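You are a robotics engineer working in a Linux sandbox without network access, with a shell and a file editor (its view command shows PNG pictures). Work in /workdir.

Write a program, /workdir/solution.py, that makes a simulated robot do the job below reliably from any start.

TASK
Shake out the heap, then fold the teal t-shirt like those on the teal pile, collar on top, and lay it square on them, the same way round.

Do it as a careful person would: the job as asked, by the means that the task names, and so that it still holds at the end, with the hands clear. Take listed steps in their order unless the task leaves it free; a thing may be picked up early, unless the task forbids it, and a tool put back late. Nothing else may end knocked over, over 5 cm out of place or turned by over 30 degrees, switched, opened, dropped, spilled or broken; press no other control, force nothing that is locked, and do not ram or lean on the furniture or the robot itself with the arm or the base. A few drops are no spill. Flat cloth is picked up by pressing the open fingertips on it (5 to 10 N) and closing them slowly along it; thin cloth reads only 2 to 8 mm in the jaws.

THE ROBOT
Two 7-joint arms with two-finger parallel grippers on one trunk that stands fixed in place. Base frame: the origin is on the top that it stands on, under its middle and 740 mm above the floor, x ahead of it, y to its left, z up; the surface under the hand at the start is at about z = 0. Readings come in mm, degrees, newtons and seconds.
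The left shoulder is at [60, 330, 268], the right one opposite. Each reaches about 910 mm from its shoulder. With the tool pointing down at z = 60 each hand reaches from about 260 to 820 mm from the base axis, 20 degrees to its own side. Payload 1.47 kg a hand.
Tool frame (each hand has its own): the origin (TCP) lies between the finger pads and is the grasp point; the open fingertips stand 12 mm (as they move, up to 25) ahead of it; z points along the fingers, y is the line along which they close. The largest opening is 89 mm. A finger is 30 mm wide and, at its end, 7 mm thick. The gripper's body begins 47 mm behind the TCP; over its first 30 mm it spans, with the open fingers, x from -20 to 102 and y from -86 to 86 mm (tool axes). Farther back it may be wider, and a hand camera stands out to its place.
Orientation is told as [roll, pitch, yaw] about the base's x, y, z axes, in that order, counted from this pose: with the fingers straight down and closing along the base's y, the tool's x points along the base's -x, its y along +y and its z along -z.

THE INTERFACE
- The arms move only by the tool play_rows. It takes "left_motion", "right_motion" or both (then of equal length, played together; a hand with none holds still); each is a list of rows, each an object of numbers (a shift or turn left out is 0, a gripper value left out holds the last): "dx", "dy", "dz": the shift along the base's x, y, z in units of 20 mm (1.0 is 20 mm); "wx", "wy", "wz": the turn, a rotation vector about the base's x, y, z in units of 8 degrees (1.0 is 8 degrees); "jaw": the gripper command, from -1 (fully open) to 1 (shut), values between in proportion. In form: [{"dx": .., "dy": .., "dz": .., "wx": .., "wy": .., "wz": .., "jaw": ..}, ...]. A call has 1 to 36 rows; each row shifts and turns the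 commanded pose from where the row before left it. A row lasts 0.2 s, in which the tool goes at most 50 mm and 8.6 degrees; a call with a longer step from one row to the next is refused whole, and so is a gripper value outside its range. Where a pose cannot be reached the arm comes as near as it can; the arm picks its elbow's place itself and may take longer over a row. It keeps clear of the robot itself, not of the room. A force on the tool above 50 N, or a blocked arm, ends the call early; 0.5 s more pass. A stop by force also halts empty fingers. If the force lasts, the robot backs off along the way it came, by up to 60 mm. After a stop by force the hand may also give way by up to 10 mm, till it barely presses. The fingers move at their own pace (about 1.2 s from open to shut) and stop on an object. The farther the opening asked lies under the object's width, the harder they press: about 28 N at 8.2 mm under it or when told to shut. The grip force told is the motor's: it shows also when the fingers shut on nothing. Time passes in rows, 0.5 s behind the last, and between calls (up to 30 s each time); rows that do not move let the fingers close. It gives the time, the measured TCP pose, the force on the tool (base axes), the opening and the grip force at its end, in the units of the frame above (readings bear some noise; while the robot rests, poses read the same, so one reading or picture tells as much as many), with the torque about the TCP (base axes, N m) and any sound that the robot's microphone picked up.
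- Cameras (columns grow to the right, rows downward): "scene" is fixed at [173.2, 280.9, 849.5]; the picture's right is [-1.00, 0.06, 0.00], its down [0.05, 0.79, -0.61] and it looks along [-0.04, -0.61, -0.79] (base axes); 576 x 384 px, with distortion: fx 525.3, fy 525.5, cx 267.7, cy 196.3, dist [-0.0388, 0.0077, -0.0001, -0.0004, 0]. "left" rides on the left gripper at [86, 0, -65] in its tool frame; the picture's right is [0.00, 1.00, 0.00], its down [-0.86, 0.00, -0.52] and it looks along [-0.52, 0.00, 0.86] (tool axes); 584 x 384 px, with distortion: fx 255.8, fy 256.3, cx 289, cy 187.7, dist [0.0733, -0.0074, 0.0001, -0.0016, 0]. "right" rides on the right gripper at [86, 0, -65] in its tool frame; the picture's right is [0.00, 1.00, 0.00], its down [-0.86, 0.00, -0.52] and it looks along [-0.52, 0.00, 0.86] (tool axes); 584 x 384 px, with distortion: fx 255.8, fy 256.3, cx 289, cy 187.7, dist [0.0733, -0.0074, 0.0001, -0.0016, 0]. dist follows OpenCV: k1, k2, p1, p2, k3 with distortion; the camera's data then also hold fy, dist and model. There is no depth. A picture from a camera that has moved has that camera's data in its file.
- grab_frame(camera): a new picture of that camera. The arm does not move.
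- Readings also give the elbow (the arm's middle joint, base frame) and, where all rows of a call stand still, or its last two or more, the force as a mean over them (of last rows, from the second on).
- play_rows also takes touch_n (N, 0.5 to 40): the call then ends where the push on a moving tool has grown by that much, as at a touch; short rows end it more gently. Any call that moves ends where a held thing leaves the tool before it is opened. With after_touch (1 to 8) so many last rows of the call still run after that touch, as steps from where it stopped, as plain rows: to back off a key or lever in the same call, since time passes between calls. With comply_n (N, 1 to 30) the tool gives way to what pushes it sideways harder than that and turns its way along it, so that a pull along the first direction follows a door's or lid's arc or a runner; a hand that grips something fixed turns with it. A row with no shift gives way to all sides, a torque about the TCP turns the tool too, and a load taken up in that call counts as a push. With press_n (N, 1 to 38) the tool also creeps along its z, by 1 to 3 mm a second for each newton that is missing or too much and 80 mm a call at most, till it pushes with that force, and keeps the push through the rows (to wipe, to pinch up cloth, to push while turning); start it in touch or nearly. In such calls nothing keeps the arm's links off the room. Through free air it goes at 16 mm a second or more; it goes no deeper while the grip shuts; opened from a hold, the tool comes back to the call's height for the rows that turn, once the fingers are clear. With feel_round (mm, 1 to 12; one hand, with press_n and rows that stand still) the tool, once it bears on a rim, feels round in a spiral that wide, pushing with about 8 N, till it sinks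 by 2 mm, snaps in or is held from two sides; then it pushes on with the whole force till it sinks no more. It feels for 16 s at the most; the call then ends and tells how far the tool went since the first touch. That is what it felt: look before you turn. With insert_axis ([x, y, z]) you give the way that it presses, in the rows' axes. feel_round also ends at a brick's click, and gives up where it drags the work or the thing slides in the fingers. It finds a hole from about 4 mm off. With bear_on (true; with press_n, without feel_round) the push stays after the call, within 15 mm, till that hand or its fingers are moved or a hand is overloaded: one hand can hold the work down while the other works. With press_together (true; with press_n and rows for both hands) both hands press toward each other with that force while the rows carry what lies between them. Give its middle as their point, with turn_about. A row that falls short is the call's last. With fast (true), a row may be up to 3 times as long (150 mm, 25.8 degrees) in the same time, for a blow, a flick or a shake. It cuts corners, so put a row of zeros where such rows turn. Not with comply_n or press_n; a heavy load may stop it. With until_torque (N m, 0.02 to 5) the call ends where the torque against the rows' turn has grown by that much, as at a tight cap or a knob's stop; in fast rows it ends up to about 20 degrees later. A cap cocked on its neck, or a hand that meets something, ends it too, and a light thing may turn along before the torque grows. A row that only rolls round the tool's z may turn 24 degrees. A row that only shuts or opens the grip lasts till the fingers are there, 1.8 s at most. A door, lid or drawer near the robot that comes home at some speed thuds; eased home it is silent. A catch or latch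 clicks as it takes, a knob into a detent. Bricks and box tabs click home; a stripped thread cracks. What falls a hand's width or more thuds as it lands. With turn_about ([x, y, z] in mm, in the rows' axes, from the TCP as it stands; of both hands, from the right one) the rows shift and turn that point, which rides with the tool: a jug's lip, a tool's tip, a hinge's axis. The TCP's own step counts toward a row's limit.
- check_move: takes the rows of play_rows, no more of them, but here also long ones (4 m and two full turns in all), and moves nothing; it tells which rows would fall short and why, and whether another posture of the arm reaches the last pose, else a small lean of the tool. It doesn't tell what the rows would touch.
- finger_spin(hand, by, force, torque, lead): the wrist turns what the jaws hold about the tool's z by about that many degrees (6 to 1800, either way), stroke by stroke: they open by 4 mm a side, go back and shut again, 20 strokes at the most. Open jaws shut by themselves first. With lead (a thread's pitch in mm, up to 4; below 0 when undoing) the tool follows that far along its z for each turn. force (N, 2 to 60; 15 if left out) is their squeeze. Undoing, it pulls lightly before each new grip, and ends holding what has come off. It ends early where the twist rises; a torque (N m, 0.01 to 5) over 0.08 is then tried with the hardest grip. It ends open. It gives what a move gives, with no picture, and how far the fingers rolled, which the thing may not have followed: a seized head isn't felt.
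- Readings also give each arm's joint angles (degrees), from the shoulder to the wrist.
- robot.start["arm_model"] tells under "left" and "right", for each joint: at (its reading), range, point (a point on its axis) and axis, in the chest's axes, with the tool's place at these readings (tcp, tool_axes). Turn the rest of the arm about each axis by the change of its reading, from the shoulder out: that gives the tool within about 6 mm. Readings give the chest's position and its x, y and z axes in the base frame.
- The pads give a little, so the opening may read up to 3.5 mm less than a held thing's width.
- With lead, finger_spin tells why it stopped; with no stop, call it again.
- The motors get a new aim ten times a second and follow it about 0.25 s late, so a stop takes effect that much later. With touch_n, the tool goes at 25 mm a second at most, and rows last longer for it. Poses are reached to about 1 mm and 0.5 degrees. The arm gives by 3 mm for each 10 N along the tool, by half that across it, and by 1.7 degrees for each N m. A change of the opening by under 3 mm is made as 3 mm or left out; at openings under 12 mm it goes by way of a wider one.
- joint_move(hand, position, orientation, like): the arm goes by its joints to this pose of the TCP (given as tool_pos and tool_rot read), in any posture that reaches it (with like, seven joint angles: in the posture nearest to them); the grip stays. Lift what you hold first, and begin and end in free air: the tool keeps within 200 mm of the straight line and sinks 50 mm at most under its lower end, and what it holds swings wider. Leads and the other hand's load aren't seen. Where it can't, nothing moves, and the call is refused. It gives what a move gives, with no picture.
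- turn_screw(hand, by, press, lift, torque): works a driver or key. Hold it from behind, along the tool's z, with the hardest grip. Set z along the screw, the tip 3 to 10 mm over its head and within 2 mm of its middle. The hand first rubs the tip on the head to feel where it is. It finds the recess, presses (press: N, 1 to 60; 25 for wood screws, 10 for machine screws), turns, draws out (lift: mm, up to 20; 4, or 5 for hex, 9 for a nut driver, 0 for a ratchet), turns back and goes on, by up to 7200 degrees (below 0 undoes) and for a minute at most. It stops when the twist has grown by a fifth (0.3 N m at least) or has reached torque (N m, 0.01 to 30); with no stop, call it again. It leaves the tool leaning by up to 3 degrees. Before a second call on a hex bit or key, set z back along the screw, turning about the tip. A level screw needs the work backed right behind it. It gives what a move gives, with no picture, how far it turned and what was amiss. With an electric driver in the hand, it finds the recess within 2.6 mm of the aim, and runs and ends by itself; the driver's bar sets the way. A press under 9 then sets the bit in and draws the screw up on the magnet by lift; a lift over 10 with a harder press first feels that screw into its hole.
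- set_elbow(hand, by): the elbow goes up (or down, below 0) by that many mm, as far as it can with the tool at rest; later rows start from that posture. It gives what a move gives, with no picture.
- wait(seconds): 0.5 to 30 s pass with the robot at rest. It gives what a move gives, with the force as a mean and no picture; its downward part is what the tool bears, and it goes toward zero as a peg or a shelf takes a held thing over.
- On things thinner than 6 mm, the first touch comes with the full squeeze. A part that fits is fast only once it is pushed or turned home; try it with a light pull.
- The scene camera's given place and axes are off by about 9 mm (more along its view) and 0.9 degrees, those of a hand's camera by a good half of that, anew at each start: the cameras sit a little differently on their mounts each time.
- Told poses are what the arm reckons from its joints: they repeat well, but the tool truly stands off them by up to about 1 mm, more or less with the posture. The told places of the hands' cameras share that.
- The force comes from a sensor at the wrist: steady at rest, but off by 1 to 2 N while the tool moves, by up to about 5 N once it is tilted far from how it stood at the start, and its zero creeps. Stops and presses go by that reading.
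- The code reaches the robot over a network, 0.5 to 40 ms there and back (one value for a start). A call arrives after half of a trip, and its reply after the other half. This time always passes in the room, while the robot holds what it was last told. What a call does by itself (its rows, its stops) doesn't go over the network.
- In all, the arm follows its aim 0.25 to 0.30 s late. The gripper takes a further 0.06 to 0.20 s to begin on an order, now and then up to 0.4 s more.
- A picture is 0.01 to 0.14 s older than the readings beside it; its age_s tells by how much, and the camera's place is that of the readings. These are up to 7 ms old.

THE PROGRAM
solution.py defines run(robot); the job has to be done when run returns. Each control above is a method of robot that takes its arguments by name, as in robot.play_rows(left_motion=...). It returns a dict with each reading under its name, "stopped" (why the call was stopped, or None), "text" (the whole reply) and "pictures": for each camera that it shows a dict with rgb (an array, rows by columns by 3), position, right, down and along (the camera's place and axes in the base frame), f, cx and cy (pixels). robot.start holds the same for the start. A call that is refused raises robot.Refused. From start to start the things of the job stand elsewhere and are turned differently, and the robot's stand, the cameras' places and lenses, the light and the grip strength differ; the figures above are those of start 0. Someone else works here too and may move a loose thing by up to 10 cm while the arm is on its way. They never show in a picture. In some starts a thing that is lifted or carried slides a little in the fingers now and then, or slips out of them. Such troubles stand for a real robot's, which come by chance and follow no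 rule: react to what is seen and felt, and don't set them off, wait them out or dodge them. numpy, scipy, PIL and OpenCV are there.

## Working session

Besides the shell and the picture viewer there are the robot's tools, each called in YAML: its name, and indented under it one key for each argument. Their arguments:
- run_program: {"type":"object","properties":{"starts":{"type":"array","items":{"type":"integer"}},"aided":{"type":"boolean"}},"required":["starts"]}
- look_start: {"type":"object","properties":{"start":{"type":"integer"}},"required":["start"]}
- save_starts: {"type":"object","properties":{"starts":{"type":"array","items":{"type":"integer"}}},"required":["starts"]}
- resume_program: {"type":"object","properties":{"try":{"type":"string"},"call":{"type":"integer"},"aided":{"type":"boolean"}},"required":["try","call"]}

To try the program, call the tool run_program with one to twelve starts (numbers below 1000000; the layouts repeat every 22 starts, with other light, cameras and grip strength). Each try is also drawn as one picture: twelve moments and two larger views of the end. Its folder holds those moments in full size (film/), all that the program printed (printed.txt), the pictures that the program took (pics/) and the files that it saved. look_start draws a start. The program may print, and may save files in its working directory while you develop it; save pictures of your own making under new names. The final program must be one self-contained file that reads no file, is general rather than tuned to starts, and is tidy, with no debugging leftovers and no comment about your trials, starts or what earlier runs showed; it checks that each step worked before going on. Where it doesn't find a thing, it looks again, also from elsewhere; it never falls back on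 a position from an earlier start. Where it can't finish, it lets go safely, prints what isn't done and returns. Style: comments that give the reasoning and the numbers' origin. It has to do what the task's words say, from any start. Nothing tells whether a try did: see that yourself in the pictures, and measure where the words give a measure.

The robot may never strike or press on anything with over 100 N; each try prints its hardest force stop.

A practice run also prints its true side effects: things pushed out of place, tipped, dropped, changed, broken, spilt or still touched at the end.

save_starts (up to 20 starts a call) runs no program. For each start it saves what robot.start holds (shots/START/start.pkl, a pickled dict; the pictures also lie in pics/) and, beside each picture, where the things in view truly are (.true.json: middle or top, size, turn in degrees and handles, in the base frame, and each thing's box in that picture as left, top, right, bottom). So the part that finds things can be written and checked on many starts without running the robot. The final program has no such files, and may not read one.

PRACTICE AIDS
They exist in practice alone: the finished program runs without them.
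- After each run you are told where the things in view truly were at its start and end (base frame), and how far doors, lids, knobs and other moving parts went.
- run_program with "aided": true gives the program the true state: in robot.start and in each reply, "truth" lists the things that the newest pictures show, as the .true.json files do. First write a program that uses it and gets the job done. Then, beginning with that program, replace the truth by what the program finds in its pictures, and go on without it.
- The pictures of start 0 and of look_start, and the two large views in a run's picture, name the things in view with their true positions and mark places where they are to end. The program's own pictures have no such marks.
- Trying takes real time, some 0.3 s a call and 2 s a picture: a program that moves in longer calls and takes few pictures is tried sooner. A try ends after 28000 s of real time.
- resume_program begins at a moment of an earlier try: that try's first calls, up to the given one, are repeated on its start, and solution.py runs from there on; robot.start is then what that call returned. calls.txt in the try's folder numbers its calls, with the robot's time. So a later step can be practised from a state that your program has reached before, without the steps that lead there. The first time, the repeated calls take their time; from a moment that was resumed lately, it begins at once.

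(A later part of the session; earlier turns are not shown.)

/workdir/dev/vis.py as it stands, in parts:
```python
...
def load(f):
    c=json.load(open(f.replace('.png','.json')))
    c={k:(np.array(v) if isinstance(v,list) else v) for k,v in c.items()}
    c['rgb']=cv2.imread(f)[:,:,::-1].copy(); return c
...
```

```bash
cd /workdir; for s in 5 8 12 15 20 21; do echo == $s; grep -n -E "^# (tows|hold tow|on pile|pile|block|hold half)|^look" runs/025_start$s/log.txt | tail -22 | cut -c1-260; done
```

```text
== 5
295:# block <[311. -13.] 90.2 [456. 176.]> fill 0.99 out 13 gear [75.  10.9] [37 53 92 14 38  9]
302:# hold half <[330. -50.] 0.0 [232. 205.]>
337:look 19 c136 [[447, 43, 10], [422, -69, 10], [410, -18, 7], [353, -55, 8]] neck [445.0, -26.0, 2.0] 0.27
338:# block <[330. -46.] 0.2 [231. 207.]> fill 0.97 out 12 gear [-41.3   4.1] [ 7 10 88 26 42 22]
349:look 20 c141 [[447, 43, 10], [422, -69, 10], [410, -18, 7], [353, -55, 8]] neck [445.0, -26.0, 2.0] 0.27
350:# pile <[ 277. -424.] 26.5 [216. 196.]> fill 0.90 out 7 gear [-39.1  22.5] 0.81
354:# tows [(32, -105), (33, -105), (36, -105), (38, -105), (42, -105)]
355:# hold tow -105 [[308.0, -130.0], [273.0, -195.0], [249.0, -290.0], [247.0, -397.0], [292.0, -496.0]] [ 0. -5. -2.  8. 27.]
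375:look 21 c151 [[310, -270, 18], [339, -390, 56], [310, -360, 54], [279, -399, 59]] neck [354.0, -360.0, 47.0] 0.24
376:look 22 c152 [[310, -270, 18], [339, -390, 56], [310, -360, 54], [279, -399, 59]] neck [354.0, -360.0, 47.0] 0.24
377:# on pile <[ 267. -423.] 30.8 [231. 207.]> <[ 291. -454.] 33.8 [216. 196.]> [-2.9 40.1] -2.97 46.09
378:# hold tow -82.85 [[318.0, -489.0], [322.0, -494.0], [326.0, -499.0], [330.0, -504.0], [334.0, -510.0]] [31. 31. 31. 31. 31.]
398:look 23 c160 [[310, -274, 18], [355, -413, 43], [337, -391, 54], [283, -403, 61]] neck [377.0, -396.0, 46.0] 0.26
399:look 24 c161 [[310, -274, 18], [355, -413, 43], [337, -391, 54], [283, -403, 61]] neck [377.0, -396.0, 46.0] 0.26
400:# on pile <[ 296. -451.] 33.9 [231. 207.]> <[ 277. -424.] 40.6 [216. 196.]> [ -2.5 -33.1] -6.71 46.65
402:# hold tow 92.38 [[247.0, -383.0], [244.0, -379.0], [241.0, -376.0], [239.0, -372.0], [236.0, -368.0]] [34. 34. 34. 34. 34.]
422:look 25 c170 [[307, -273, 16], [354, -414, 46], [333, -385, 50], [263, -362, 47]] neck [361.0, -377.0, 43.0] 0.27
423:look 26 c171 [[307, -273, 16], [354, -414, 46], [333, -385, 50], [263, -362, 47]] neck [361.0, -377.0, 43.0] 0.27
424:# on pile <[ 271. -426.] 37.7 [231. 207.]> <[ 294. -461.] 33.0 [216. 196.]> [-0.4 41.5] 4.69 50.98
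425:# hold tow -94.15 [[318.0, -495.0], [321.0, -501.0], [325.0, -507.0], [329.0, -513.0], [333.0, -518.0]] [38. 38. 38. 38. 38.]
451:look 27 c182 [[305, -272, 16], [357, -413, 43], [352, -419, 57], [263, -363, 45]] neck [384.0, -408.0, 46.0] 0.28
468:look 28 c189 [[305, -272, 16], [357, -413, 43], [352, -419, 57], [263, -363, 45]] neck [384.0, -408.0, 46.0] 0.28
== 8
256:look 17 c104 [[326, -231, 9], [287, -218, 2], [345, 118, 8], [252, 149, 13]] neck [305.0, 237.0, 2.0] 0.49
295:look 18 c119 [[146, -212, 7], [311, -203, 7], [390, 142, 8], [204, 169, 12]] neck [136.0, 256.0, 2.0] 0.62
334:look 19 c133 [[345, -201, 2], [102, -222, 8], [199, 145, 12], [410, 143, 1]] neck [170.0, 246.0, 2.0] 0.77
375:look 20 c148 [[149, -228, 7], [318, -225, 2], [405, 116, 9], [244, 148, 10]] neck [166.0, 239.0, 3.0] 0.68
408:look 21 c160 [[233, -230, 2], [348, -209, 5], [273, 151, 24], [291, 95, 1]] neck [313.0, 236.0, 2.0] 0.49
409:# block <[316.  -2.] 87.1 [458. 190.]> fill 0.98 out 14 gear [96.4 -6.9] [ 25  40 101  21  58  72]
413:# hold half <[330. -50.] 90.0 [232. 205.]>
450:look 22 c176 [[245, 60, 15], [393, 40, 5], [290, -22, 24], [316, -36, 5]] neck [315.0, 51.0, 6.0] 0.27
451:# block <[329. -66.] 86.9 [229. 208.]> fill 0.98 out 7 gear [-40.4 -11.4] [26 19 53 18 38 93]
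462:look 23 c181 [[245, 60, 15], [393, 40, 5], [290, -22, 24], [316, -36, 5]] neck [315.0, 51.0, 6.0] 0.27
463:# pile <[ 150. -528.] 2.0 [222. 196.]> fill 0.98 out 4 gear [-45.6  19.5] 0.92
467:# tows [(66, -165), (71, -165), (75, -165), (79, -165), (81, -165)]
468:# hold tow -165 [[350.0, -161.0], [363.0, -347.0], [322.0, -489.0], [210.0, -560.0], [69.0, -553.0]] [87. 80. 65. 35.  2.]
491:look 24 c192 [[307, -486, 9], [265, -608, 43], [210, -509, 68], [207, -538, 46]] neck [277.0, -547.0, 35.0] 0.26
492:look 25 c193 [[307, -486, 9], [265, -608, 43], [210, -509, 68], [207, -538, 46]] neck [277.0, -547.0, 35.0] 0.26
493:# on pile <[ 164. -533.] -3.9 [229. 208.]> <[ 146. -533.] -0.9 [222. 196.]> [17.1  0.5] -2.97 22.54
494:# hold tow -175.45 [[69.0, -534.0], [68.0, -534.0], [67.0, -534.0], [66.0, -534.0], [66.0, -534.0]] [-4. -4. -4. -4. -4.]
514:look 26 c201 [[286, -492, 9], [243, -612, 45], [188, -511, 68], [185, -540, 46]] neck [256.0, -552.0, 37.0] 0.26
515:look 27 c202 [[286, -492, 9], [243, -612, 45], [188, -511, 68], [185, -540, 46]] neck [256.0, -552.0, 37.0] 0.26
516:# on pile <[ 143. -537.] -5.5 [229. 208.]> <[ 130. -536.] -1.6 [222. 196.]> [12.8  0. ] -3.89 19.88
526:look 28 c207 [[286, -492, 9], [243, -612, 45], [188, -511, 68], [185, -540, 46]] neck [256.0, -552.0, 37.0] 0.26
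543:look 29 c214 [[286, -492, 9], [243, -612, 45], [188, -511, 68], [185, -540, 46]] neck [256.0, -552.0, 37.0] 0.26
== 12
145:look 14 c63 [[377, 0, 2], [171, -222, 18], [509, -88, 11], [179, 205, 15]] neck [402.0, 172.0, 5.0] 0.59
180:look 15 c77 [[450, 253, 2], [509, -65, 1], [181, -209, 32], [185, 210, 15]] neck [323.0, 20.0, 6.0] 0.64
223:look 16 c94 [[101, 171, 12], [91, -154, 21], [439, -164, 15], [373, 227, 4]] neck [478.0, 6.0, 2.0] 0.81
261:look 17 c109 [[312, -135, 2], [129, -185, 33], [245, 128, 11], [470, 149, 9]] neck [224.0, 238.0, 2.0] 0.67
298:look 18 c123 [[242, -190, 5], [329, -240, 21], [479, 77, 2], [286, 142, 14]] neck [230.0, 209.0, 2.0] 0.64
339:look 19 c138 [[346, -190, 2], [134, -195, 33], [241, 157, 8], [466, 149, 15]] neck [241.0, 244.0, 2.0] 0.75
376:look 20 c152 [[214, -219, 11], [360, -245, 16], [485, 101, 1], [284, 150, 14]] neck [232.0, 221.0, 2.0] 0.69
409:look 21 c164 [[251, -229, 2], [348, -209, 2], [276, 161, 20], [323, 103, 1]] neck [286.0, 228.0, 7.0] 0.48
410:# block <[314.  -3.] 91.6 [458. 182.]> fill 0.99 out 11 gear [97.4 16.2] [27 15 81  9 63 33]
416:# hold half <[330. -50.] 15.0 [232. 205.]>
439:look 22 c174 [[420, 51, 12], [443, -96, 25], [365, -10, 23], [361, -49, 11]] neck [414.0, -9.0, 11.0] 0.27
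440:# block <[327. -51.] 13.3 [231. 212.]> fill 0.98 out 7 gear [-37.   13.5] [11 47 52 20 23 21]
451:look 23 c179 [[420, 51, 12], [443, -96, 25], [365, -10, 23], [361, -49, 11]] neck [414.0, -9.0, 11.0] 0.27
452:# pile <[ 214. -572.] 8.5 [222. 200.]> fill 0.97 out 5 gear [-43.3  19.4] 0.89
456:# tows [(20, -105), (20, -105), (25, -105), (27, -105), (30, -105)]
457:# hold tow -105 [[324.0, -140.0], [286.0, -323.0], [236.0, -456.0], [200.0, -559.0], [206.0, -647.0]] [13.  5. -2. -3.  8.]
480:look 24 c190 [[321, -464, 53], [303, -586, 43], [255, -541, 67], [248, -562, 60]] neck [305.0, -553.0, 50.0] 0.27
481:look 25 c191 [[321, -464, 53], [303, -586, 43], [255, -541, 67], [248, -562, 60]] neck [305.0, -553.0, 50.0] 0.27
482:# on pile <[ 214. -578.] 9.8 [231. 212.]> <[ 212. -565.] 14.4 [222. 200.]> [ -1.1 -13.5] -4.53 22.6
492:look 26 c196 [[321, -464, 53], [303, -586, 43], [255, -541, 67], [248, -562, 60]] neck [305.0, -553.0, 50.0] 0.27
512:look 27 c204 [[321, -464, 53], [303, -586, 43], [255, -541, 67], [248, -562, 60]] neck [305.0, -553.0, 50.0] 0.27
529:look 28 c211 [[321, -464, 53], [303, -586, 43], [255, -541, 67], [248, -562, 60]] neck [305.0, -553.0, 50.0] 0.27
== 15
418:# block <[310.   4.] 89.4 [466. 189.]> fill 0.99 out 10 gear [ 85.7 -12.9] [16 30 72 14 10 99]
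421:# hold half <[330. -50.] -15.0 [232. 205.]>
447:look 22 c177 [[464, 25, 17], [392, -145, 10], [381, -26, 14], [384, -24, 8]] neck [437.0, -76.0, 6.0] 0.29
448:# block <[327. -44.] -15.8 [230. 227.]> fill 0.96 out 10 gear [-40.1 -20.2] [ 18 144  68  45  37 133]
459:look 23 c182 [[464, 25, 17], [392, -145, 10], [381, -26, 14], [384, -24, 8]] neck [437.0, -76.0, 6.0] 0.29
460:# pile <[ 236. -501.] -7.0 [220. 195.]> fill 0.97 out 7 gear [-44.8  17.6] 0.89
464:# tows [(4, -90), (4, -90), (5, -90), (5, -90), (5, -90)]
465:# hold tow -90 [[302.0, -134.0], [261.0, -269.0], [245.0, -354.0], [240.0, -440.0], [226.0, -580.0]] [-16. -16. -13.  -9.  -7.]
485:look 24 c192 [[360, -417, 15], [303, -552, 49], [283, -479, 50], [293, -464, 51]] neck [345.0, -526.0, 43.0] 0.27
486:look 25 c193 [[360, -417, 15], [303, -552, 49], [283, -479, 50], [293, -464, 51]] neck [345.0, -526.0, 43.0] 0.27
487:# on pile <[ 234. -505.] -7.0 [230. 227.]> <[ 229. -536.] -4.7 [220. 195.]> [ 1.6 31.8] -2.24 36.33
488:# hold tow -90.65 [[221.0, -597.0], [221.0, -602.0], [220.0, -606.0], [219.0, -611.0], [219.0, -615.0]] [-7. -7. -7. -7. -7.]
508:look 26 c201 [[350, -446, 22], [301, -591, 48], [278, -518, 50], [288, -501, 49]] neck [340.0, -565.0, 43.0] 0.28
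509:look 27 c202 [[350, -446, 22], [301, -591, 48], [278, -518, 50], [288, -501, 49]] neck [340.0, -565.0, 43.0] 0.28
510:# on pile <[ 231. -545.] -4.3 [230. 227.]> <[ 232. -525.] -0.7 [220. 195.]> [ -1.  -19.4] -3.55 26.55
511:# hold tow 90.53 [[237.0, -452.0], [237.0, -450.0], [237.0, -449.0], [237.0, -448.0], [237.0, -446.0]] [-4. -4. -4. -4. -4.]
531:look 28 c210 [[357, -427, 12], [306, -581, 47], [280, -501, 47], [291, -477, 50]] neck [342.0, -536.0, 43.0] 0.29
532:look 29 c211 [[357, -427, 12], [306, -581, 47], [280, -501, 47], [291, -477, 50]] neck [342.0, -536.0, 43.0] 0.29
533:# on pile <[ 232. -518.] -5.7 [230. 227.]> <[ 229. -562.] -3.4 [220. 195.]> [-0.3 44.2] -2.25 48.75
534:# hold tow -87.35 [[227.0, -611.0], [226.0, -619.0], [226.0, -626.0], [226.0, -634.0], [225.0, -641.0]] [-6. -6. -6. -6. -6.]
560:look 30 c222 [[350, -471, 40], [304, -642, 46], [274, -560, 47], [287, -534, 48]] neck [337.0, -596.0, 43.0] 0.29
580:look 31 c230 [[350, -471, 40], [304, -642, 46], [274, -560, 47], [287, -534, 48]] neck [337.0, -596.0, 43.0] 0.29
== 20
110:look 13 c49 [[312, 8, 2], [283, 61, 48], [316, 288, 111], [246, -9, 1]] neck [320.0, 122.0, 41.0] 0.25
145:look 14 c63 [[474, -184, 6], [482, 163, 11], [217, 198, 4], [205, -188, 31]] neck [242.0, -34.0, 20.0] 0.62
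188:look 15 c80 [[91, -175, 29], [84, 171, 18], [411, 246, 3], [364, -216, 1]] neck [496.0, 3.0, 7.0] 0.85
227:look 16 c95 [[141, -219, 27], [290, -121, 2], [464, 180, 8], [246, 109, 13]] neck [183.0, 245.0, 2.0] 0.64
266:look 17 c109 [[383, -244, 11], [202, -190, 28], [286, 111, 14], [501, 65, 1]] neck [269.0, 206.0, 2.0] 0.69
309:look 18 c126 [[233, -216, 31], [289, -242, 2], [477, 90, 6], [297, 154, 10]] neck [227.0, 227.0, 2.0] 0.65
351:look 19 c141 [[384, -202, 2], [123, -215, 11], [245, 146, 15], [457, 145, 5]] neck [219.0, 242.0, 2.0] 0.77
388:look 20 c155 [[195, -227, 7], [357, -224, 2], [460, 118, 2], [285, 150, 10]] neck [217.0, 241.0, 2.0] 0.67
421:look 21 c167 [[241, -234, 2], [350, -216, 12], [259, 155, 22], [295, 119, 1]] neck [307.0, 234.0, 2.0] 0.5
422:# block <[311.  -2.] 88.9 [462. 187.]> fill 0.98 out 17 gear [ 91.8 -13.2] [  5  21 118  18  38 101]
426:# hold half <[330. -50.] 0.0 [232. 205.]>
452:look 22 c178 [[432, 57, 20], [429, -142, 8], [392, -20, 16], [366, 28, 11]] neck [434.0, -41.0, 10.0] 0.3
453:# block <[322. -51.] -1.5 [223. 228.]> fill 0.97 out 10 gear [-38.9 -19.1] [ 75 156  73  34  32 128]
464:look 23 c183 [[432, 57, 20], [429, -142, 8], [392, -20, 16], [366, 28, 11]] neck [434.0, -41.0, 10.0] 0.3
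465:# pile <[ 292. -423.] -3.5 [223. 196.]> fill 0.92 out 5 gear [-42.4  17.6] 0.82
469:# tows [(2, -90), (2, -90), (2, -90), (2, -90), (2, -90)]
470:# hold tow -90 [[319.0, -145.0], [309.0, -203.0], [301.0, -277.0], [294.0, -374.0], [287.0, -504.0]] [-2. -4. -5. -5. -3.]
490:look 24 c193 [[406, -261, 8], [381, -439, 43], [363, -394, 56], [341, -298, 24]] neck [398.0, -428.0, 44.0] 0.29
491:look 25 c194 [[406, -261, 8], [381, -439, 43], [363, -394, 56], [341, -298, 24]] neck [398.0, -428.0, 44.0] 0.29
492:# on pile <[ 297. -415.] -4.6 [223. 228.]> <[ 296. -423.] -4.4 [223. 196.]> [0.1 8. ] -0.22 8.38
502:look 26 c199 [[406, -261, 8], [381, -439, 43], [363, -394, 56], [341, -298, 24]] neck [398.0, -428.0, 44.0] 0.29
522:look 27 c207 [[406, -261, 8], [381, -439, 43], [363, -394, 56], [341, -298, 24]] neck [398.0, -428.0, 44.0] 0.29
== 21
46:look 9 c21 [[277, -45, 2], [190, -62, 20], [186, 60, 1], [256, -118, 1]] neck [109.0, 7.0, 3.0] 0.17
47:# pile <[ 286. -467.] 20.0 [220. 197.]> fill 0.99 out 5 gear [-42.8  19.7] 0.92
51:look 10 c24 [[277, -45, 2], [190, -62, 20], [186, 60, 1], [256, -118, 1]] neck [109.0, 7.0, 3.0] 0.17
71:look 11 c32 [[277, -45, 2], [190, -62, 20], [186, 60, 1], [256, -118, 1]] neck [109.0, 7.0, 3.0] 0.17
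79:look 12 c36 [[277, -45, 2], [190, -62, 20], [186, 60, 1], [256, -118, 1]] neck [109.0, 7.0, 3.0] 0.17
110:look 13 c49 [[265, -34, 2], [284, 130, 6], [299, 310, 125], [276, 47, 1]] neck [379.0, 116.0, 28.0] 0.26
145:look 14 c63 [[177, -217, 26], [341, -68, 11], [173, 221, 9], [520, -103, 1]] neck [432.0, 160.0, 2.0] 0.64
181:look 15 c77 [[124, -215, 5], [268, -203, 4], [472, 120, 8], [246, 144, 10]] neck [221.0, 246.0, 2.0] 0.66
214:look 16 c89 [[256, -245, 2], [349, -223, 2], [264, 151, 14], [348, 93, 1]] neck [297.0, 226.0, 2.0] 0.47
215:# block <[307.  -7.] 88.9 [467. 181.]> fill 0.96 out 13 gear [93.7 27. ] [18 21 92 41 46 82]
218:# hold half <[330. -50.] 0.0 [232. 205.]>
244:look 17 c100 [[451, 47, 9], [407, -155, 16], [376, -27, 15], [368, -110, 12]] neck [430.0, -33.0, 6.0] 0.28
245:# block <[326. -44.] -4.9 [227. 226.]> fill 0.94 out 8 gear [-38.   13.6] [ 43 140  61  64  27  21]
256:look 18 c105 [[451, 47, 9], [407, -155, 16], [376, -27, 15], [368, -110, 12]] neck [430.0, -33.0, 6.0] 0.28
257:# pile <[ 286. -467.] 22.0 [218. 198.]> fill 0.95 out 8 gear [-40.8  21.8] 0.85
261:# tows [(19, -105), (19, -105), (19, -105), (20, -105), (20, -105)]
262:# hold tow -105 [[294.0, -135.0], [245.0, -256.0], [243.0, -340.0], [272.0, -422.0], [296.0, -550.0]] [-5. -6.  4. 18. 22.]
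282:look 19 c115 [[343, -325, 21], [299, -456, 43], [319, -422, 60], [345, -501, 65]] neck [369.0, -421.0, 44.0] 0.26
283:look 20 c116 [[343, -325, 21], [299, -456, 43], [319, -422, 60], [345, -501, 65]] neck [369.0, -421.0, 44.0] 0.26
284:# on pile <[ 284. -476.] 26.3 [227. 226.]> <[ 281. -469.] 23.3 [218. 198.]> [-0.4 -7.1] 3.03 13.11
294:look 21 c121 [[343, -325, 21], [299, -456, 43], [319, -422, 60], [345, -501, 65]] neck [369.0, -421.0, 44.0] 0.26
311:look 22 c128 [[343, -325, 21], [299, -456, 43], [319, -422, 60], [345, -501, 65]] neck [369.0, -421.0, 44.0] 0.26
```

View /workdir/runs/025_start12/film.png

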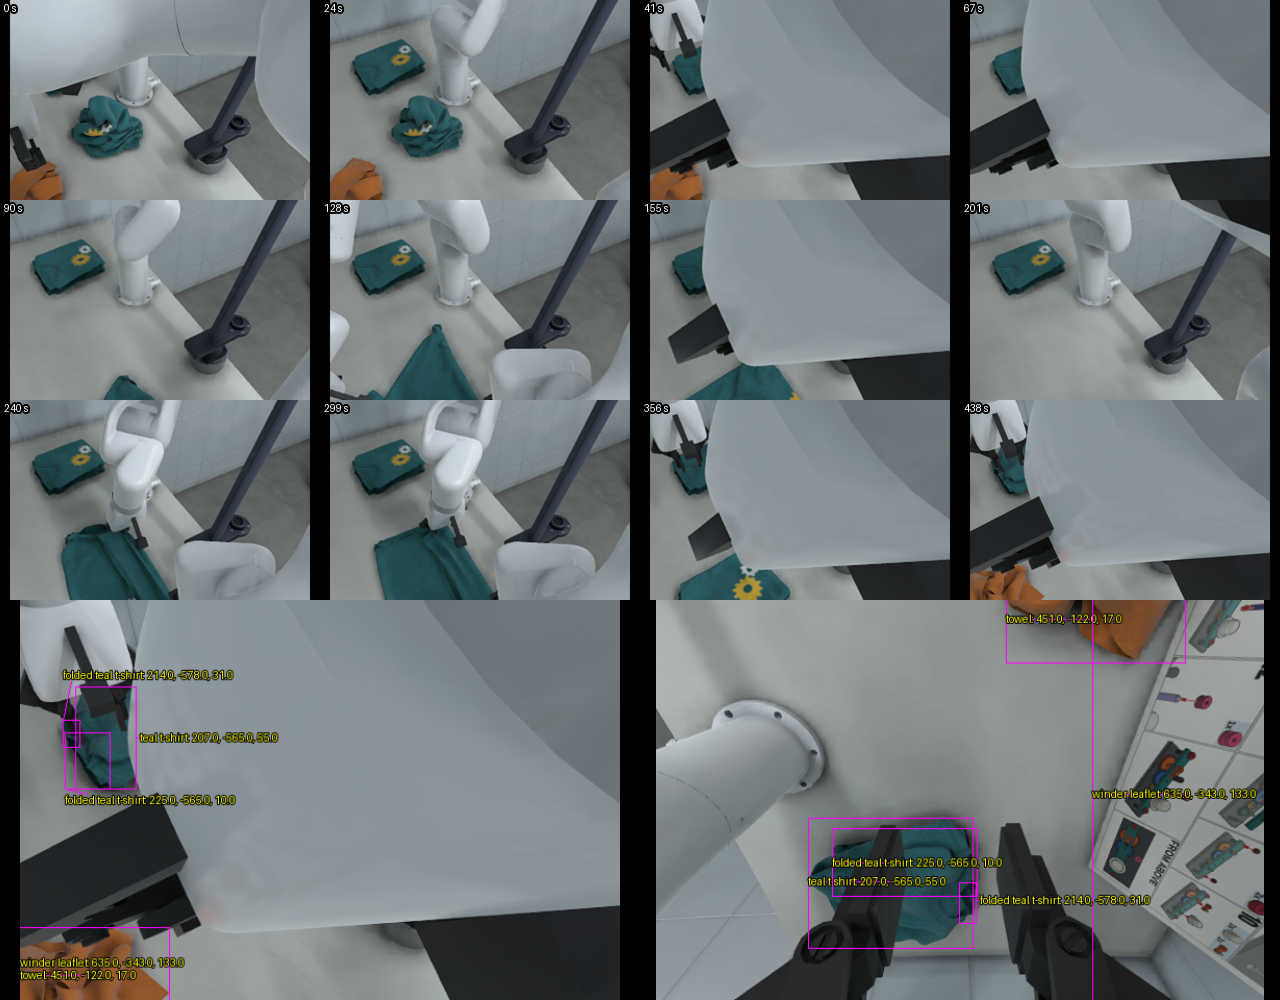

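```bash
cd /workdir; python dev/orth.py 025:5:20,21,25 025:8:23,24,26 025:12:23,24 025:15:23,24,28 025:20:23,24 025:21:18,19 -c 4 -s 1.0 -x 0,460 -y -700,-230 -z 45 -n 1
```

```text
(no output)
```

View /workdir/pics/a.png

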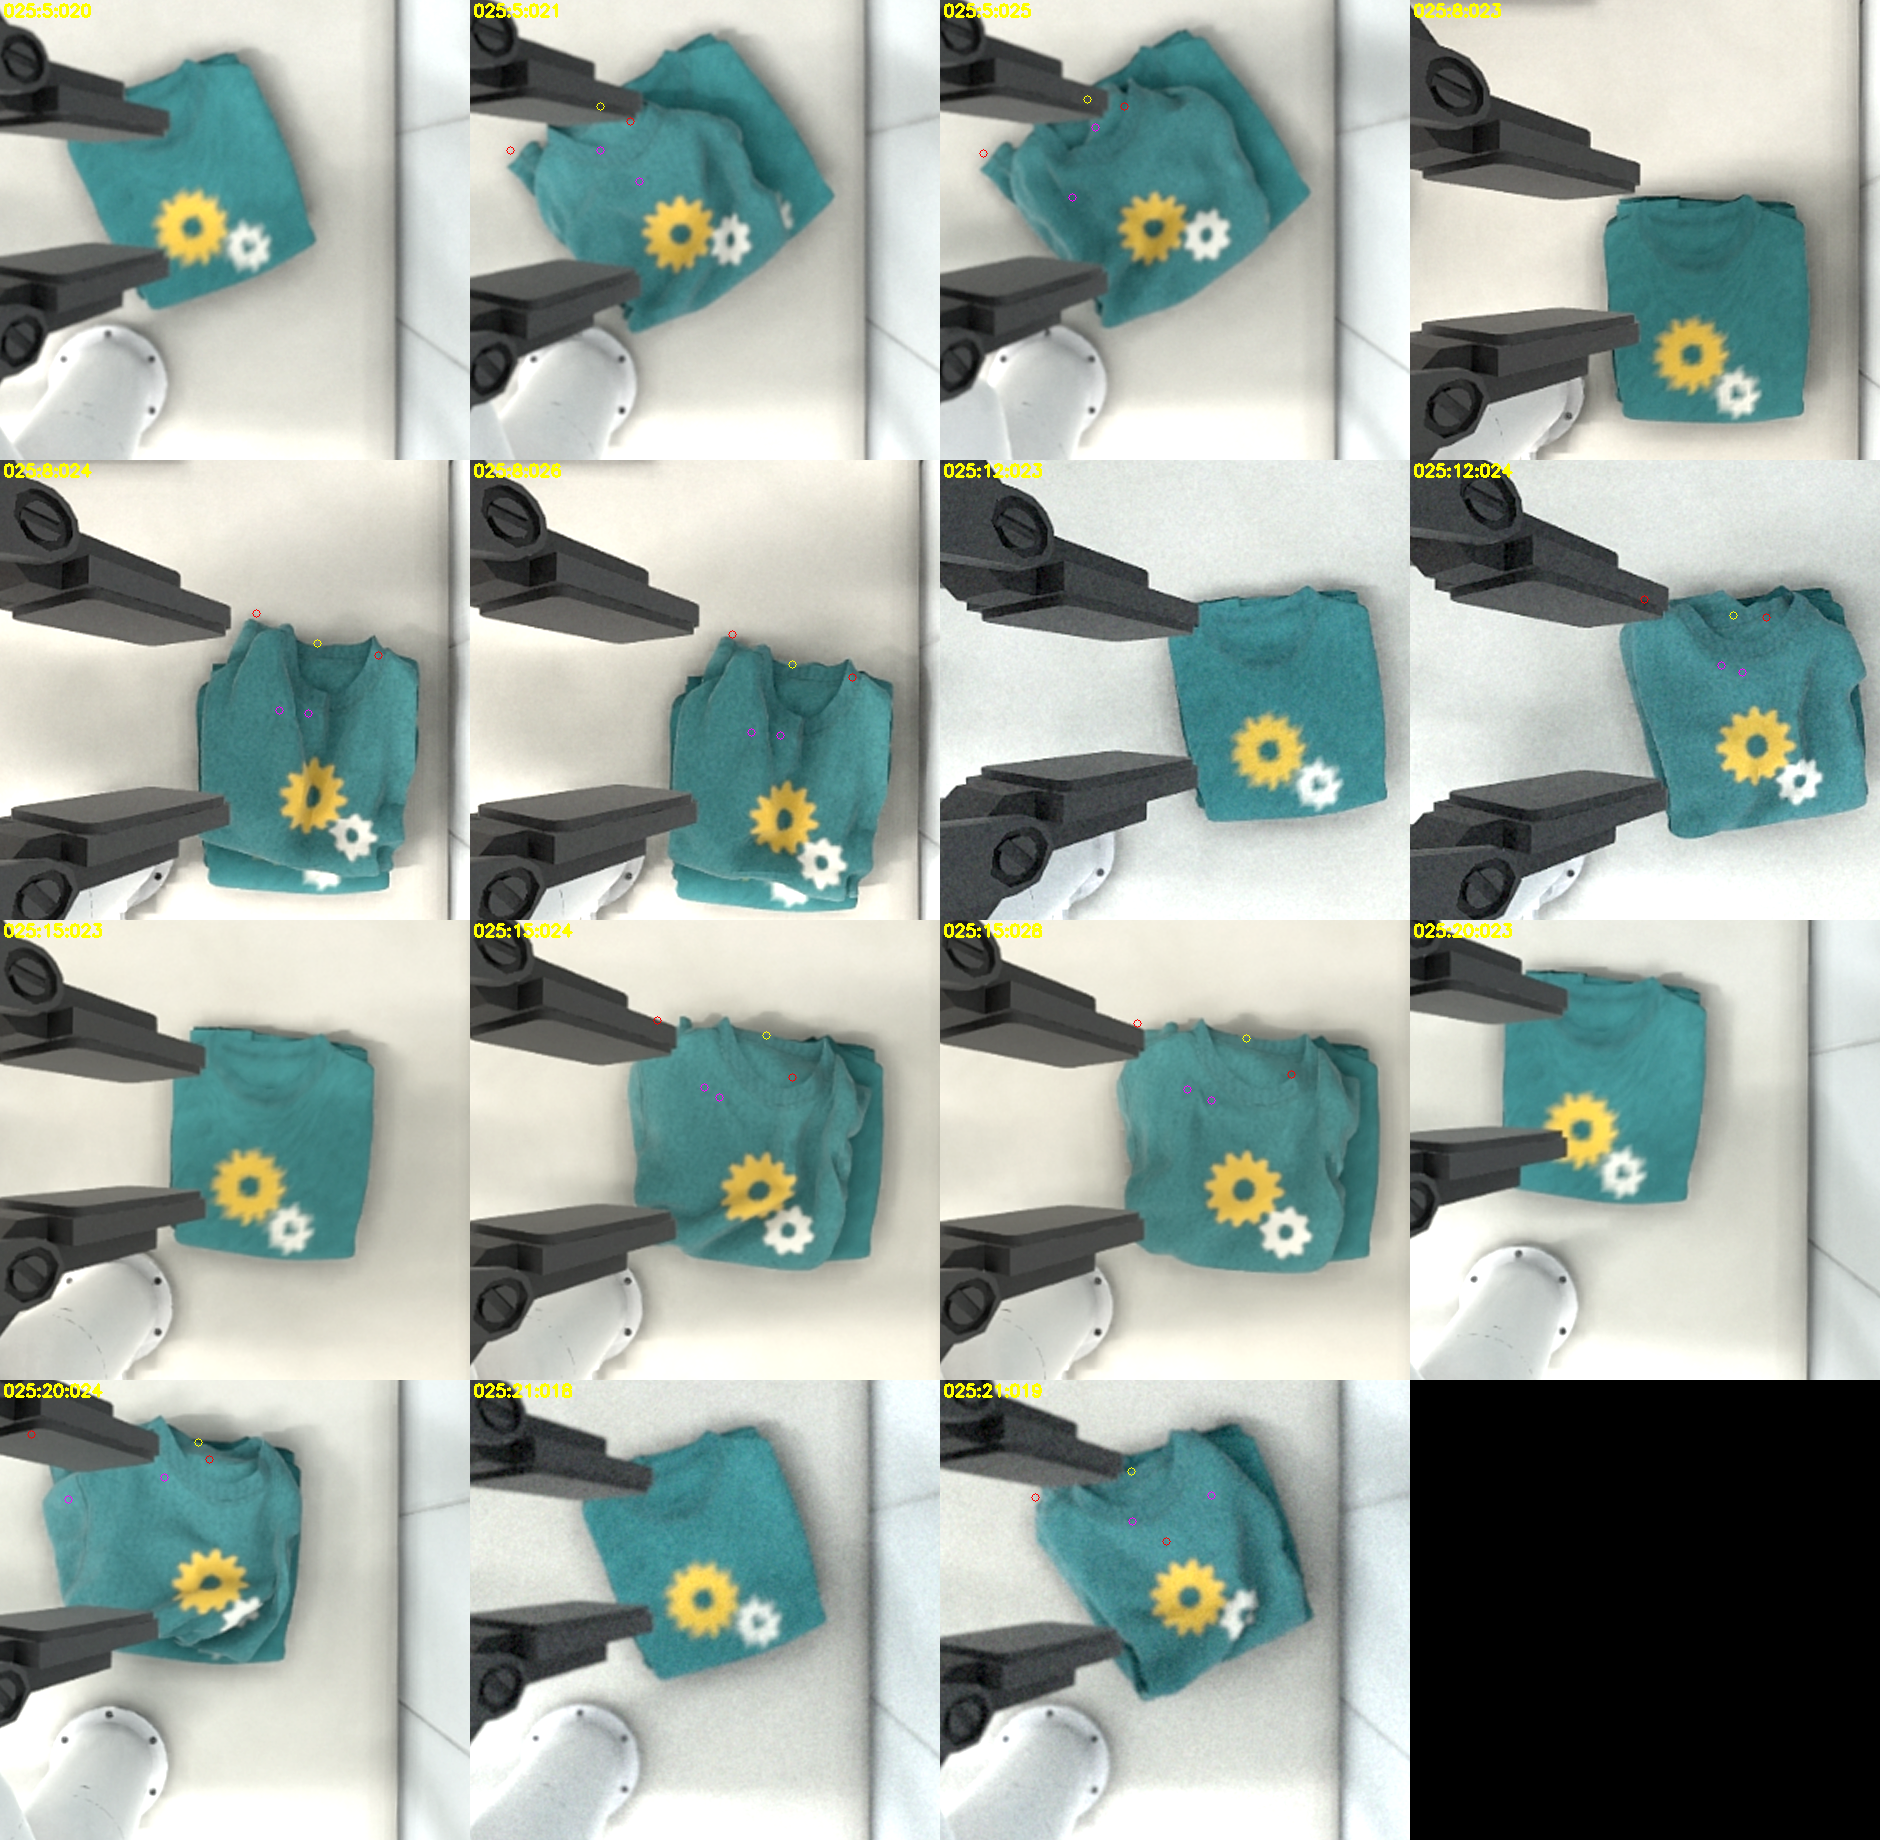

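```bash
cd /workdir; cat > /tmp/p.py <<'E'
import pickle,glob,json,numpy as np
for s in (5,8,15,21):
    print('==',s)
    for f in sorted(glob.glob(f'/workdir/runs/025_start{s}/v*.pkl')):
        t=pickle.load(open(f,'rb'))[1] or []
        p=[q for q in t if q['name'].startswith('folded')]
        if p and int(f[-7:-4])>17 or f.endswith('009.pkl'): print(f[-7:-4],[{k:v for k,v in q.items() if k not in('box','name','size')} for q in p])
print(pickle.load(open('/workdir/runs/025_start12/v024.pkl','rb'))[1])
for s in range(22):
    out={}
    for f in glob.glob(f'/workdir/shots/{s}/pics/*.true.json'):
        d=json.load(open(f)); d=d if isinstance(d,list) else d.get('things',d)
        for q in d:
            if q['name'].startswith('folded'): out[tuple(q['middle'])]=q.get('turn',q.get('yaw'))
    print(s,out)
E
python /tmp/p.py 2>&1 | cut -c1-1500
```

```text
== 5
009 [{'centre': [280.0, -420.0, 31.0], 'yaw': -66.0, 'tilt': 0, 'foot_top_z': [21.0, 41.0]}, {'centre': [288.0, -411.0, 10.0], 'yaw': -68.0, 'tilt': 0, 'foot_top_z': [-2.0, 22.0]}]
018 [{'centre': [280.0, -420.0, 31.0], 'yaw': -66.0, 'tilt': 0, 'foot_top_z': [21.0, 41.0]}, {'centre': [288.0, -411.0, 10.0], 'yaw': -68.0, 'tilt': 0, 'foot_top_z': [-2.0, 22.0]}]
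019 [{'centre': [280.0, -420.0, 31.0], 'yaw': -66.0, 'tilt': 0, 'foot_top_z': [21.0, 41.0]}, {'centre': [288.0, -411.0, 10.0], 'yaw': -68.0, 'tilt': 0, 'foot_top_z': [-2.0, 22.0]}]
020 [{'centre': [280.0, -420.0, 31.0], 'yaw': -66.0, 'tilt': 0, 'foot_top_z': [21.0, 41.0]}, {'centre': [288.0, -411.0, 10.0], 'yaw': -68.0, 'tilt': 0, 'foot_top_z': [-2.0, 22.0]}]
021 [{'centre': [294.0, -459.0, 31.0], 'yaw': -52.0, 'tilt': 0, 'foot_top_z': [21.0, 41.0]}, {'centre': [293.0, -437.0, 10.0], 'yaw': -60.0, 'tilt': 0, 'foot_top_z': [-2.0, 22.0]}]
022 [{'centre': [294.0, -459.0, 31.0], 'yaw': -52.0, 'tilt': 0, 'foot_top_z': [21.0, 41.0]}, {'centre': [293.0, -437.0, 10.0], 'yaw': -60.0, 'tilt': 0, 'foot_top_z': [-2.0, 22.0]}]
023 [{'centre': [297.0, -464.0, 31.0], 'yaw': -52.0, 'tilt': 0, 'foot_top_z': [21.0, 41.0]}, {'centre': [296.0, -442.0, 10.0], 'yaw': -59.0, 'tilt': 0, 'foot_top_z': [-2.0, 22.0]}]
024 [{'centre': [297.0, -464.0, 31.0], 'yaw': -52.0, 'tilt': 0, 'foot_top_z': [21.0, 41.0]}, {'centre': [296.0, -442.0, 10.0], 'yaw': -59.0, 'tilt': 0, 'foot_top_z': [-2.0, 22.0]}]
025 [{'centre': [298.0, -465.0, 31.0], 'yaw': -52.0, 'tilt': 0, 'foot_top_z': [21.0, 41.0]}, {'centre': [296.0, -443.0, 10.0], 'yaw': -60.0, 'tilt': 0, 'foot_top_z': [-2.0, 22.0]}]
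026 [{'centre': [298.0, -465.0, 31.0], 'yaw': -52.0, 'tilt': 0, 'foot_top_z': [21.0, 41.0]}, {'centre': [296.0, -443.0, 10.0], 'yaw': -60.0, 'tilt': 0, 'foot_top_z': [-2.0, 22.0]}]
027 [{'centre': [298.0, -465.0, 31.0], 'yaw': -52.0, 'tilt': 0, 'foot_top_z': [21.0, 41.0]}, {'centre': [296.0, -443.0, 10.0], 'yaw': -60.0, 'tilt': 0, 'foot_top_z': [-2.0, 22.0]}]
028 [{'centre': [298.0, -465.0, 31.0], 'yaw': -52.0, 'tilt': 0, 'foot_top_z': [21.0, 41.0]}, {'centre': [296.0, -443.0, 10.0], 'yaw': -60.0, 'tilt': 0, 'foot_top_z': [-2.0, 22.0]}]
== 8
009 [{'centre': [149.0, -527.0, 31.0], 'yaw': -87.0, 'tilt': 0, 'foot_top_z': [21.0, 41.0]}, {'centre': [159.0, -521.0, 10.0], 'yaw': -90.0, 'tilt': 0, 'foot_top_z': [-2.0, 22.0]}]
018 [{'centre': [149.0, -527.0, 31.0], 'yaw': -87.0, 'tilt': 0, 'foot_top_z': [21.0, 41.0]}, {'centre': [159.0, -521.0, 10.0], 'yaw': -90.0, 'tilt': 0, 'foot_top_z': [-2.0, 22.0]}]
019 [{'centre': [149.0, -527.0, 31.0], 'yaw': -87.0, 'tilt': 0, 'foot_top_z': [21.0, 41.0]}, {'centre': [159.0, -521.0, 10.0], 'yaw': -90.0, 'tilt': 0, 'foot_top_z': [-2.0, 22.0]}]
020 [{'centre': [149.0, -527.0, 31.0], 'yaw': -87.0, 'tilt': 0, 'foot_top_z': [21.0, 41.0]}, {'centre': [159.0, -521.0, 10.0], 'yaw': -90.0, 'tilt': 0, 'foot_top_z': [-2.0, 22.0]}]
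021 [{'centre': [149.0, -527.0, 31.0], 'yaw': -87.0, 'tilt': 0, 'foot_top_z': [21.0, 41.0]}, {'centre': [159.0, -521.0, 10.0], 'yaw': -90.0, 'tilt': 0, 'foot_top_z': [-2.0, 22.0]}]
022 [{'centre': [149.0, -527.0, 31.0], 'yaw': -87.0, 'tilt': 0, 'foot_top_z': [21.0, 41.0]}, {'centre': [159.0, -521.0, 10.0], 'yaw': -90.0, 'tilt': 0, 'foot_top_z': [-2.0, 22.0]}]
023 [{'centre': [149.0, -527.0, 31.0], 'yaw': -87.0, 'tilt': 0, 'foot_top_z': [21.0, 41.0]}, {'centre': [159.0, -521.0, 10.0], 'yaw': -90.0, 'tilt': 0, 'foot_top_z': [-2.0, 22.0]}]
024 [{'centre': [139.0, -528.0, 31.0], 'yaw': -89.0, 'tilt': 0, 'foot_top_z': [21.0, 41.0]}, {'centre': [149.0, -524.0, 10.0], 'yaw': -91.0, 'tilt': 0, 'foot_top_z': [-2.0, 22.0]}]
025 [{'centre': [139.0, -528.0, 31.0], 'yaw': -89.0, 'tilt': 0, 'foot_top_z': [21.0, 41.0]}, {'centre': [149.0, -524.0, 10.0], 'yaw': -91.0, 'tilt': 0, 'foot_top_z': [-2.0, 22.0]}]
026 [{'centre': [122.0, -529.0, 31.0], 'yaw': -91.0, 'tilt': 0, 'foot_top_z': [21.0, 41.0]}, {'centre': [133.0, -527.0, 10.0], 'yaw': -93.0, 'tilt': 0, 'foot_top_z': [-2.0, 22.0]}]
027 [{'centre': [122.0, -529.0, 31.0], 'yaw': -91.0, 'tilt': 0, 'foot_top_z': [21.0, 41.0]}, {'centre': [133.0, -527.0, 10.0], 'yaw': -93.0, 'tilt': 0, 'foot_top_z': [-2.0, 22.0]}]
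028 [{'centre': [122.0, -529.0, 31.0], 'yaw': -91.0, 'tilt': 0, 'foot_top_z': [21.0, 41.0]}, {'centre': [133.0, -527.0, 10.0], 'yaw': -93.0, 'tilt': 0, 'foot_top_z': [-2.0, 22.0]}]
029 [{'centre': [122.0, -529.0, 31.0], 'yaw': -91.0, 'tilt': 0, 'foot_top_z': [21.0, 41.0]}, {'centre': [133.0, -527.0, 10.0], 'yaw': -93.0, 'tilt': 0, 'foot_top_z': [-2.0, 22.0]}]
== 15
009 [{'centre': [235.0, -498.0, 31.0], 'yaw': -93.0, 'tilt': 0, 'foot_top_z': [21.0, 41.0]}, {'centre': [244.0, -498.0, 10.0], 'yaw': -96.0, 'tilt': 0, 'foot_top_z': [-2.0, 22.0]}]
018 [{'centre': [235.0, -498.0, 31.0], 'yaw': -93.0, 'tilt': 0, 'foot_top_z': [21.0, 41.0]}, {'centre': [244.0, -498.0, 10.0], 'yaw': -96.0, 'tilt': 0, 'foot_top_z': [-2.0, 22.0]}]
019 [{'centre': [235.0, -498.0, 31.0], 'yaw': -93.0, 'tilt': 0, 'foot_top_z': [21.0, 41.0]}, {'centre': [244.0, -498.0, 10.0], 'yaw': -96.0, 'tilt': 0, 'foot_top_z': [-2.0, 22.0]}]
020 [{'centre': [235.0, -498.0, 31.0], 'yaw': -93.0, 'tilt': 0, 'foot_top_z': [21.0, 41.0]}, {'centre': [244.0, -498.0, 10.0], 'yaw': -96.0, 'tilt': 0, 'foot_top_z': [-2.0, 22.0]}]
021 [{'centre': [235.0, -498.0, 31.0], 'yaw': -93.0, 'tilt': 0, 'foot_top_z': [21.0, 41.0]}, {'centre': [244.0, -498.0, 10.0], 'yaw': -96.0, 'tilt': 0, 'foot_top_z': [-2.0, 22.0]}]
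022 [{'centre': [235.0, -498.0, 31.0], 'yaw': -93.0, 'tilt': 0, 'foot_top_z': [21.0, 41.0]}, {'centre': [244.0, -498.0, 10.0], 'yaw': -96.0, 'tilt': 0, 'foot_top_z': [-2.0, 22.0]}]
023 [{'centre': [235.0, -498.0, 31.0], 'yaw': -93.0, 'tilt': 0, 'foot_top_z': [21.0, 41.0]}, {'centre': [244.0, -498.0, 10.0], 'yaw': -96.0, 'tilt': 0, 'foot_top_z': [-2.0, 22.0]}]
024 [{'centre': [232.0, -541.0, 31.0], 'yaw': -91.0, 'tilt': 0, 'foot_top_z': [21.0, 41.0]}, {'centre': [242.0, -527.0, 10.0], 'yaw': -94.0, 'tilt': 0, 'foot_top_z': [-2.0, 22.0]}]
025 [{'centre': [232.0, -541.0, 31.0], 'yaw': -91.0, 'tilt': 0, 'foot_top_z': [21.0, 41.0]}, {'centre': [242.0, -527.0, 10.0], 'yaw': -94.0, 'tilt': 0, 'foot_top_z': [-2.0, 22.0]}]
026 [{'centre': [230.0, -568.0, 31.0], 'yaw': -90.0, 'tilt': 0, 'foot_top_z': [21.0, 41.0]}, {'centre': [240.0, -548.0, 10.0], 'yaw': -93.0, 'tilt': 0, 'foot_top_z': [-2.0, 22.0]}]
027 [{'centre': [230.0, -568.0, 31.0], 'yaw': -90.0, 'tilt': 0, 'foot_top_z': [21.0, 41.0]}, {'centre': [240.0, -548.0, 10.0], 'yaw': -93.0, 'tilt': 0, 'foot_top_z': [-2.0, 22.0]}]
028 [{'centre': [230.0, -568.0, 31.0], 'yaw': -90.0, 'tilt': 0, 'foot_top_z': [21.0, 41.0]}, {'centre': [240.0, -548.0, 10.0], 'yaw': -93.0, 'tilt': 0, 'foot_top_z': [-2.0, 22.0]}]
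029 [{'centre': [230.0, -568.0, 31.0], 'yaw': -90.0, 'tilt': 0, 'foot_top_z': [21.0, 41.0]}, {'centre': [240.0, -548.0, 10.0], 'yaw': -93.0, 'tilt': 0, 'foot_top_z': [-2.0, 22.0]}]
030 [{'centre': [239.0, -567.0, 10.0], 'yaw': -93.0, 'tilt': 0, 'foot_top_z': [-2.0, 22.0]}, {'centre': [229.0, -587.0, 31.0], 'yaw': -90.0, 'tilt': 0, 'foot_top_z': [21.0, 41.0]}]
031 [{'centre': [239.0, -567.0, 10.0], 'yaw': -93.0, 'tilt': 0, 'foot_top_z': [-2.0, 22.0]}, {'centre': [229.0, -587.0, 31.0], 'yaw': -90.0, 'tilt': 0, 'foot_top_z': [21.0, 41.0]}]
== 21
009 [{'centre': [287.0, -464.0, 31.0], 'yaw': -69.0, 'tilt': 0, 'foot_top_z': [21.0, 41.0]}, {'centre': [295.0, -453.0, 10.0], 'yaw': -72.0, 'tilt': 0, 'foot_top_z': [-2.0, 22.0]}]
018 [{'centre': [287.0, -464.0, 31.0], 'yaw': -69.0, 'tilt': 0, 'foot_top_z': [21.0, 41.0]}, {'centre': [295.0, -453.0, 10.0], 'yaw': -72.0, 'tilt': 0, 'foot_top_z': [-2.0, 22.0]}]
019 [{'centre': [290.0, -480.0, 31.0], 'yaw': -68.0, 'tilt': 0, 'foot_top_z': [21.0, 41.0]}, {'centre': [298.0, -469.0, 10.0], 'yaw': -71.0, 'tilt': 0, 'foot_top_z': [-2.0, 22.0]}]
020 [{'centre': [290.0, -480.0, 31.0], 'yaw': -68.0, 'tilt': 0, 'foot_top_z': [21.0, 41.0]}, {'centre': [298.0, -469.0, 10.0], 'yaw': -71.0, 'tilt': 0, 'foot_top_z': [-2.0, 22.0]}]
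021 [{'centre': [290.0, -480.0, 31.0], 'yaw': -68.0, 'tilt': 0, 'foot_top_z': [21.0, 41.0]}]
022 [{'centre': [290.0, -480.0, 31.0], 'yaw': -68.0, 'tilt': 0, 'foot_top_z': [21.0, 41.0]}]
[{'name': 'teal t-shirt', 'centre': [207.0, -565.0, 55.0], 'corners': [[91.0, -494.0, 53.0], [117.0, -680.0, 53.0], [317.0, -624.0, 54.0], [313.0, -448.0, 26.0]], 'top_z': 80.0, 'own_corners': [[321.0, -464.0, 53.0], [303.0, -586.0, 43.0], [255.0, -541.0, 67.0], [248.0, -562.0, 60.0]], 'lies_open': 0.27, 'neck': [305.0, -553.0, 50.0]}, {'name': 'folded teal t-shirt', 'centre': [214.0, -578.0, 31.0], 'size': [215.0, 244.0, 21.0], 'yaw': -79.0, 'tilt': 0, 'foot_top_z': [21.0, 41.0]}, {'name': 'folded teal t-shirt', 'centre': [225.0, -565.0, 10.0], 'size': [215.0, 244.0, 21.0], 'yaw': -82.0, 'tilt': 0, 'foot_top_z': [-2.0, 22.0]}, {'name': 'towel', 'centre': [382.0, 453.0, 19.0], 'corners': [[291.0, 488.0, 12.0], [393.0, 357.0, 16.0], [492.0, 487.0, 7.0], [444.0, 565.0, 1.0]], 'top_z': 57.0, 'own_corners': [[291.0, 488.0, 12.0], [342.0, 368.0, 16.0], [337.0, 426.0, 27.0], [444.0, 565.0, 1.0]], 'lies_open': 0.26}]
Traceback (most recent call last):
  File "/tmp/p.py", line 14, in <module>
    if q['name'].startswith('folded'): out[tuple(q['middle'])]=q.get('turn',q.get('yaw'))
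                                                 ~^^^^^^^^^^
KeyError: 'middle'
```

```bash
cd /workdir; python dev/orth.py 025:5:18,19 025:8:21,22 025:12:21,22 025:15:21,22 025:20:21,22 025:21:16,17 -c 4 -s 1.1 -x 150,490 -y -260,260 -z 10 -n 1
```

```text
(no output)
```

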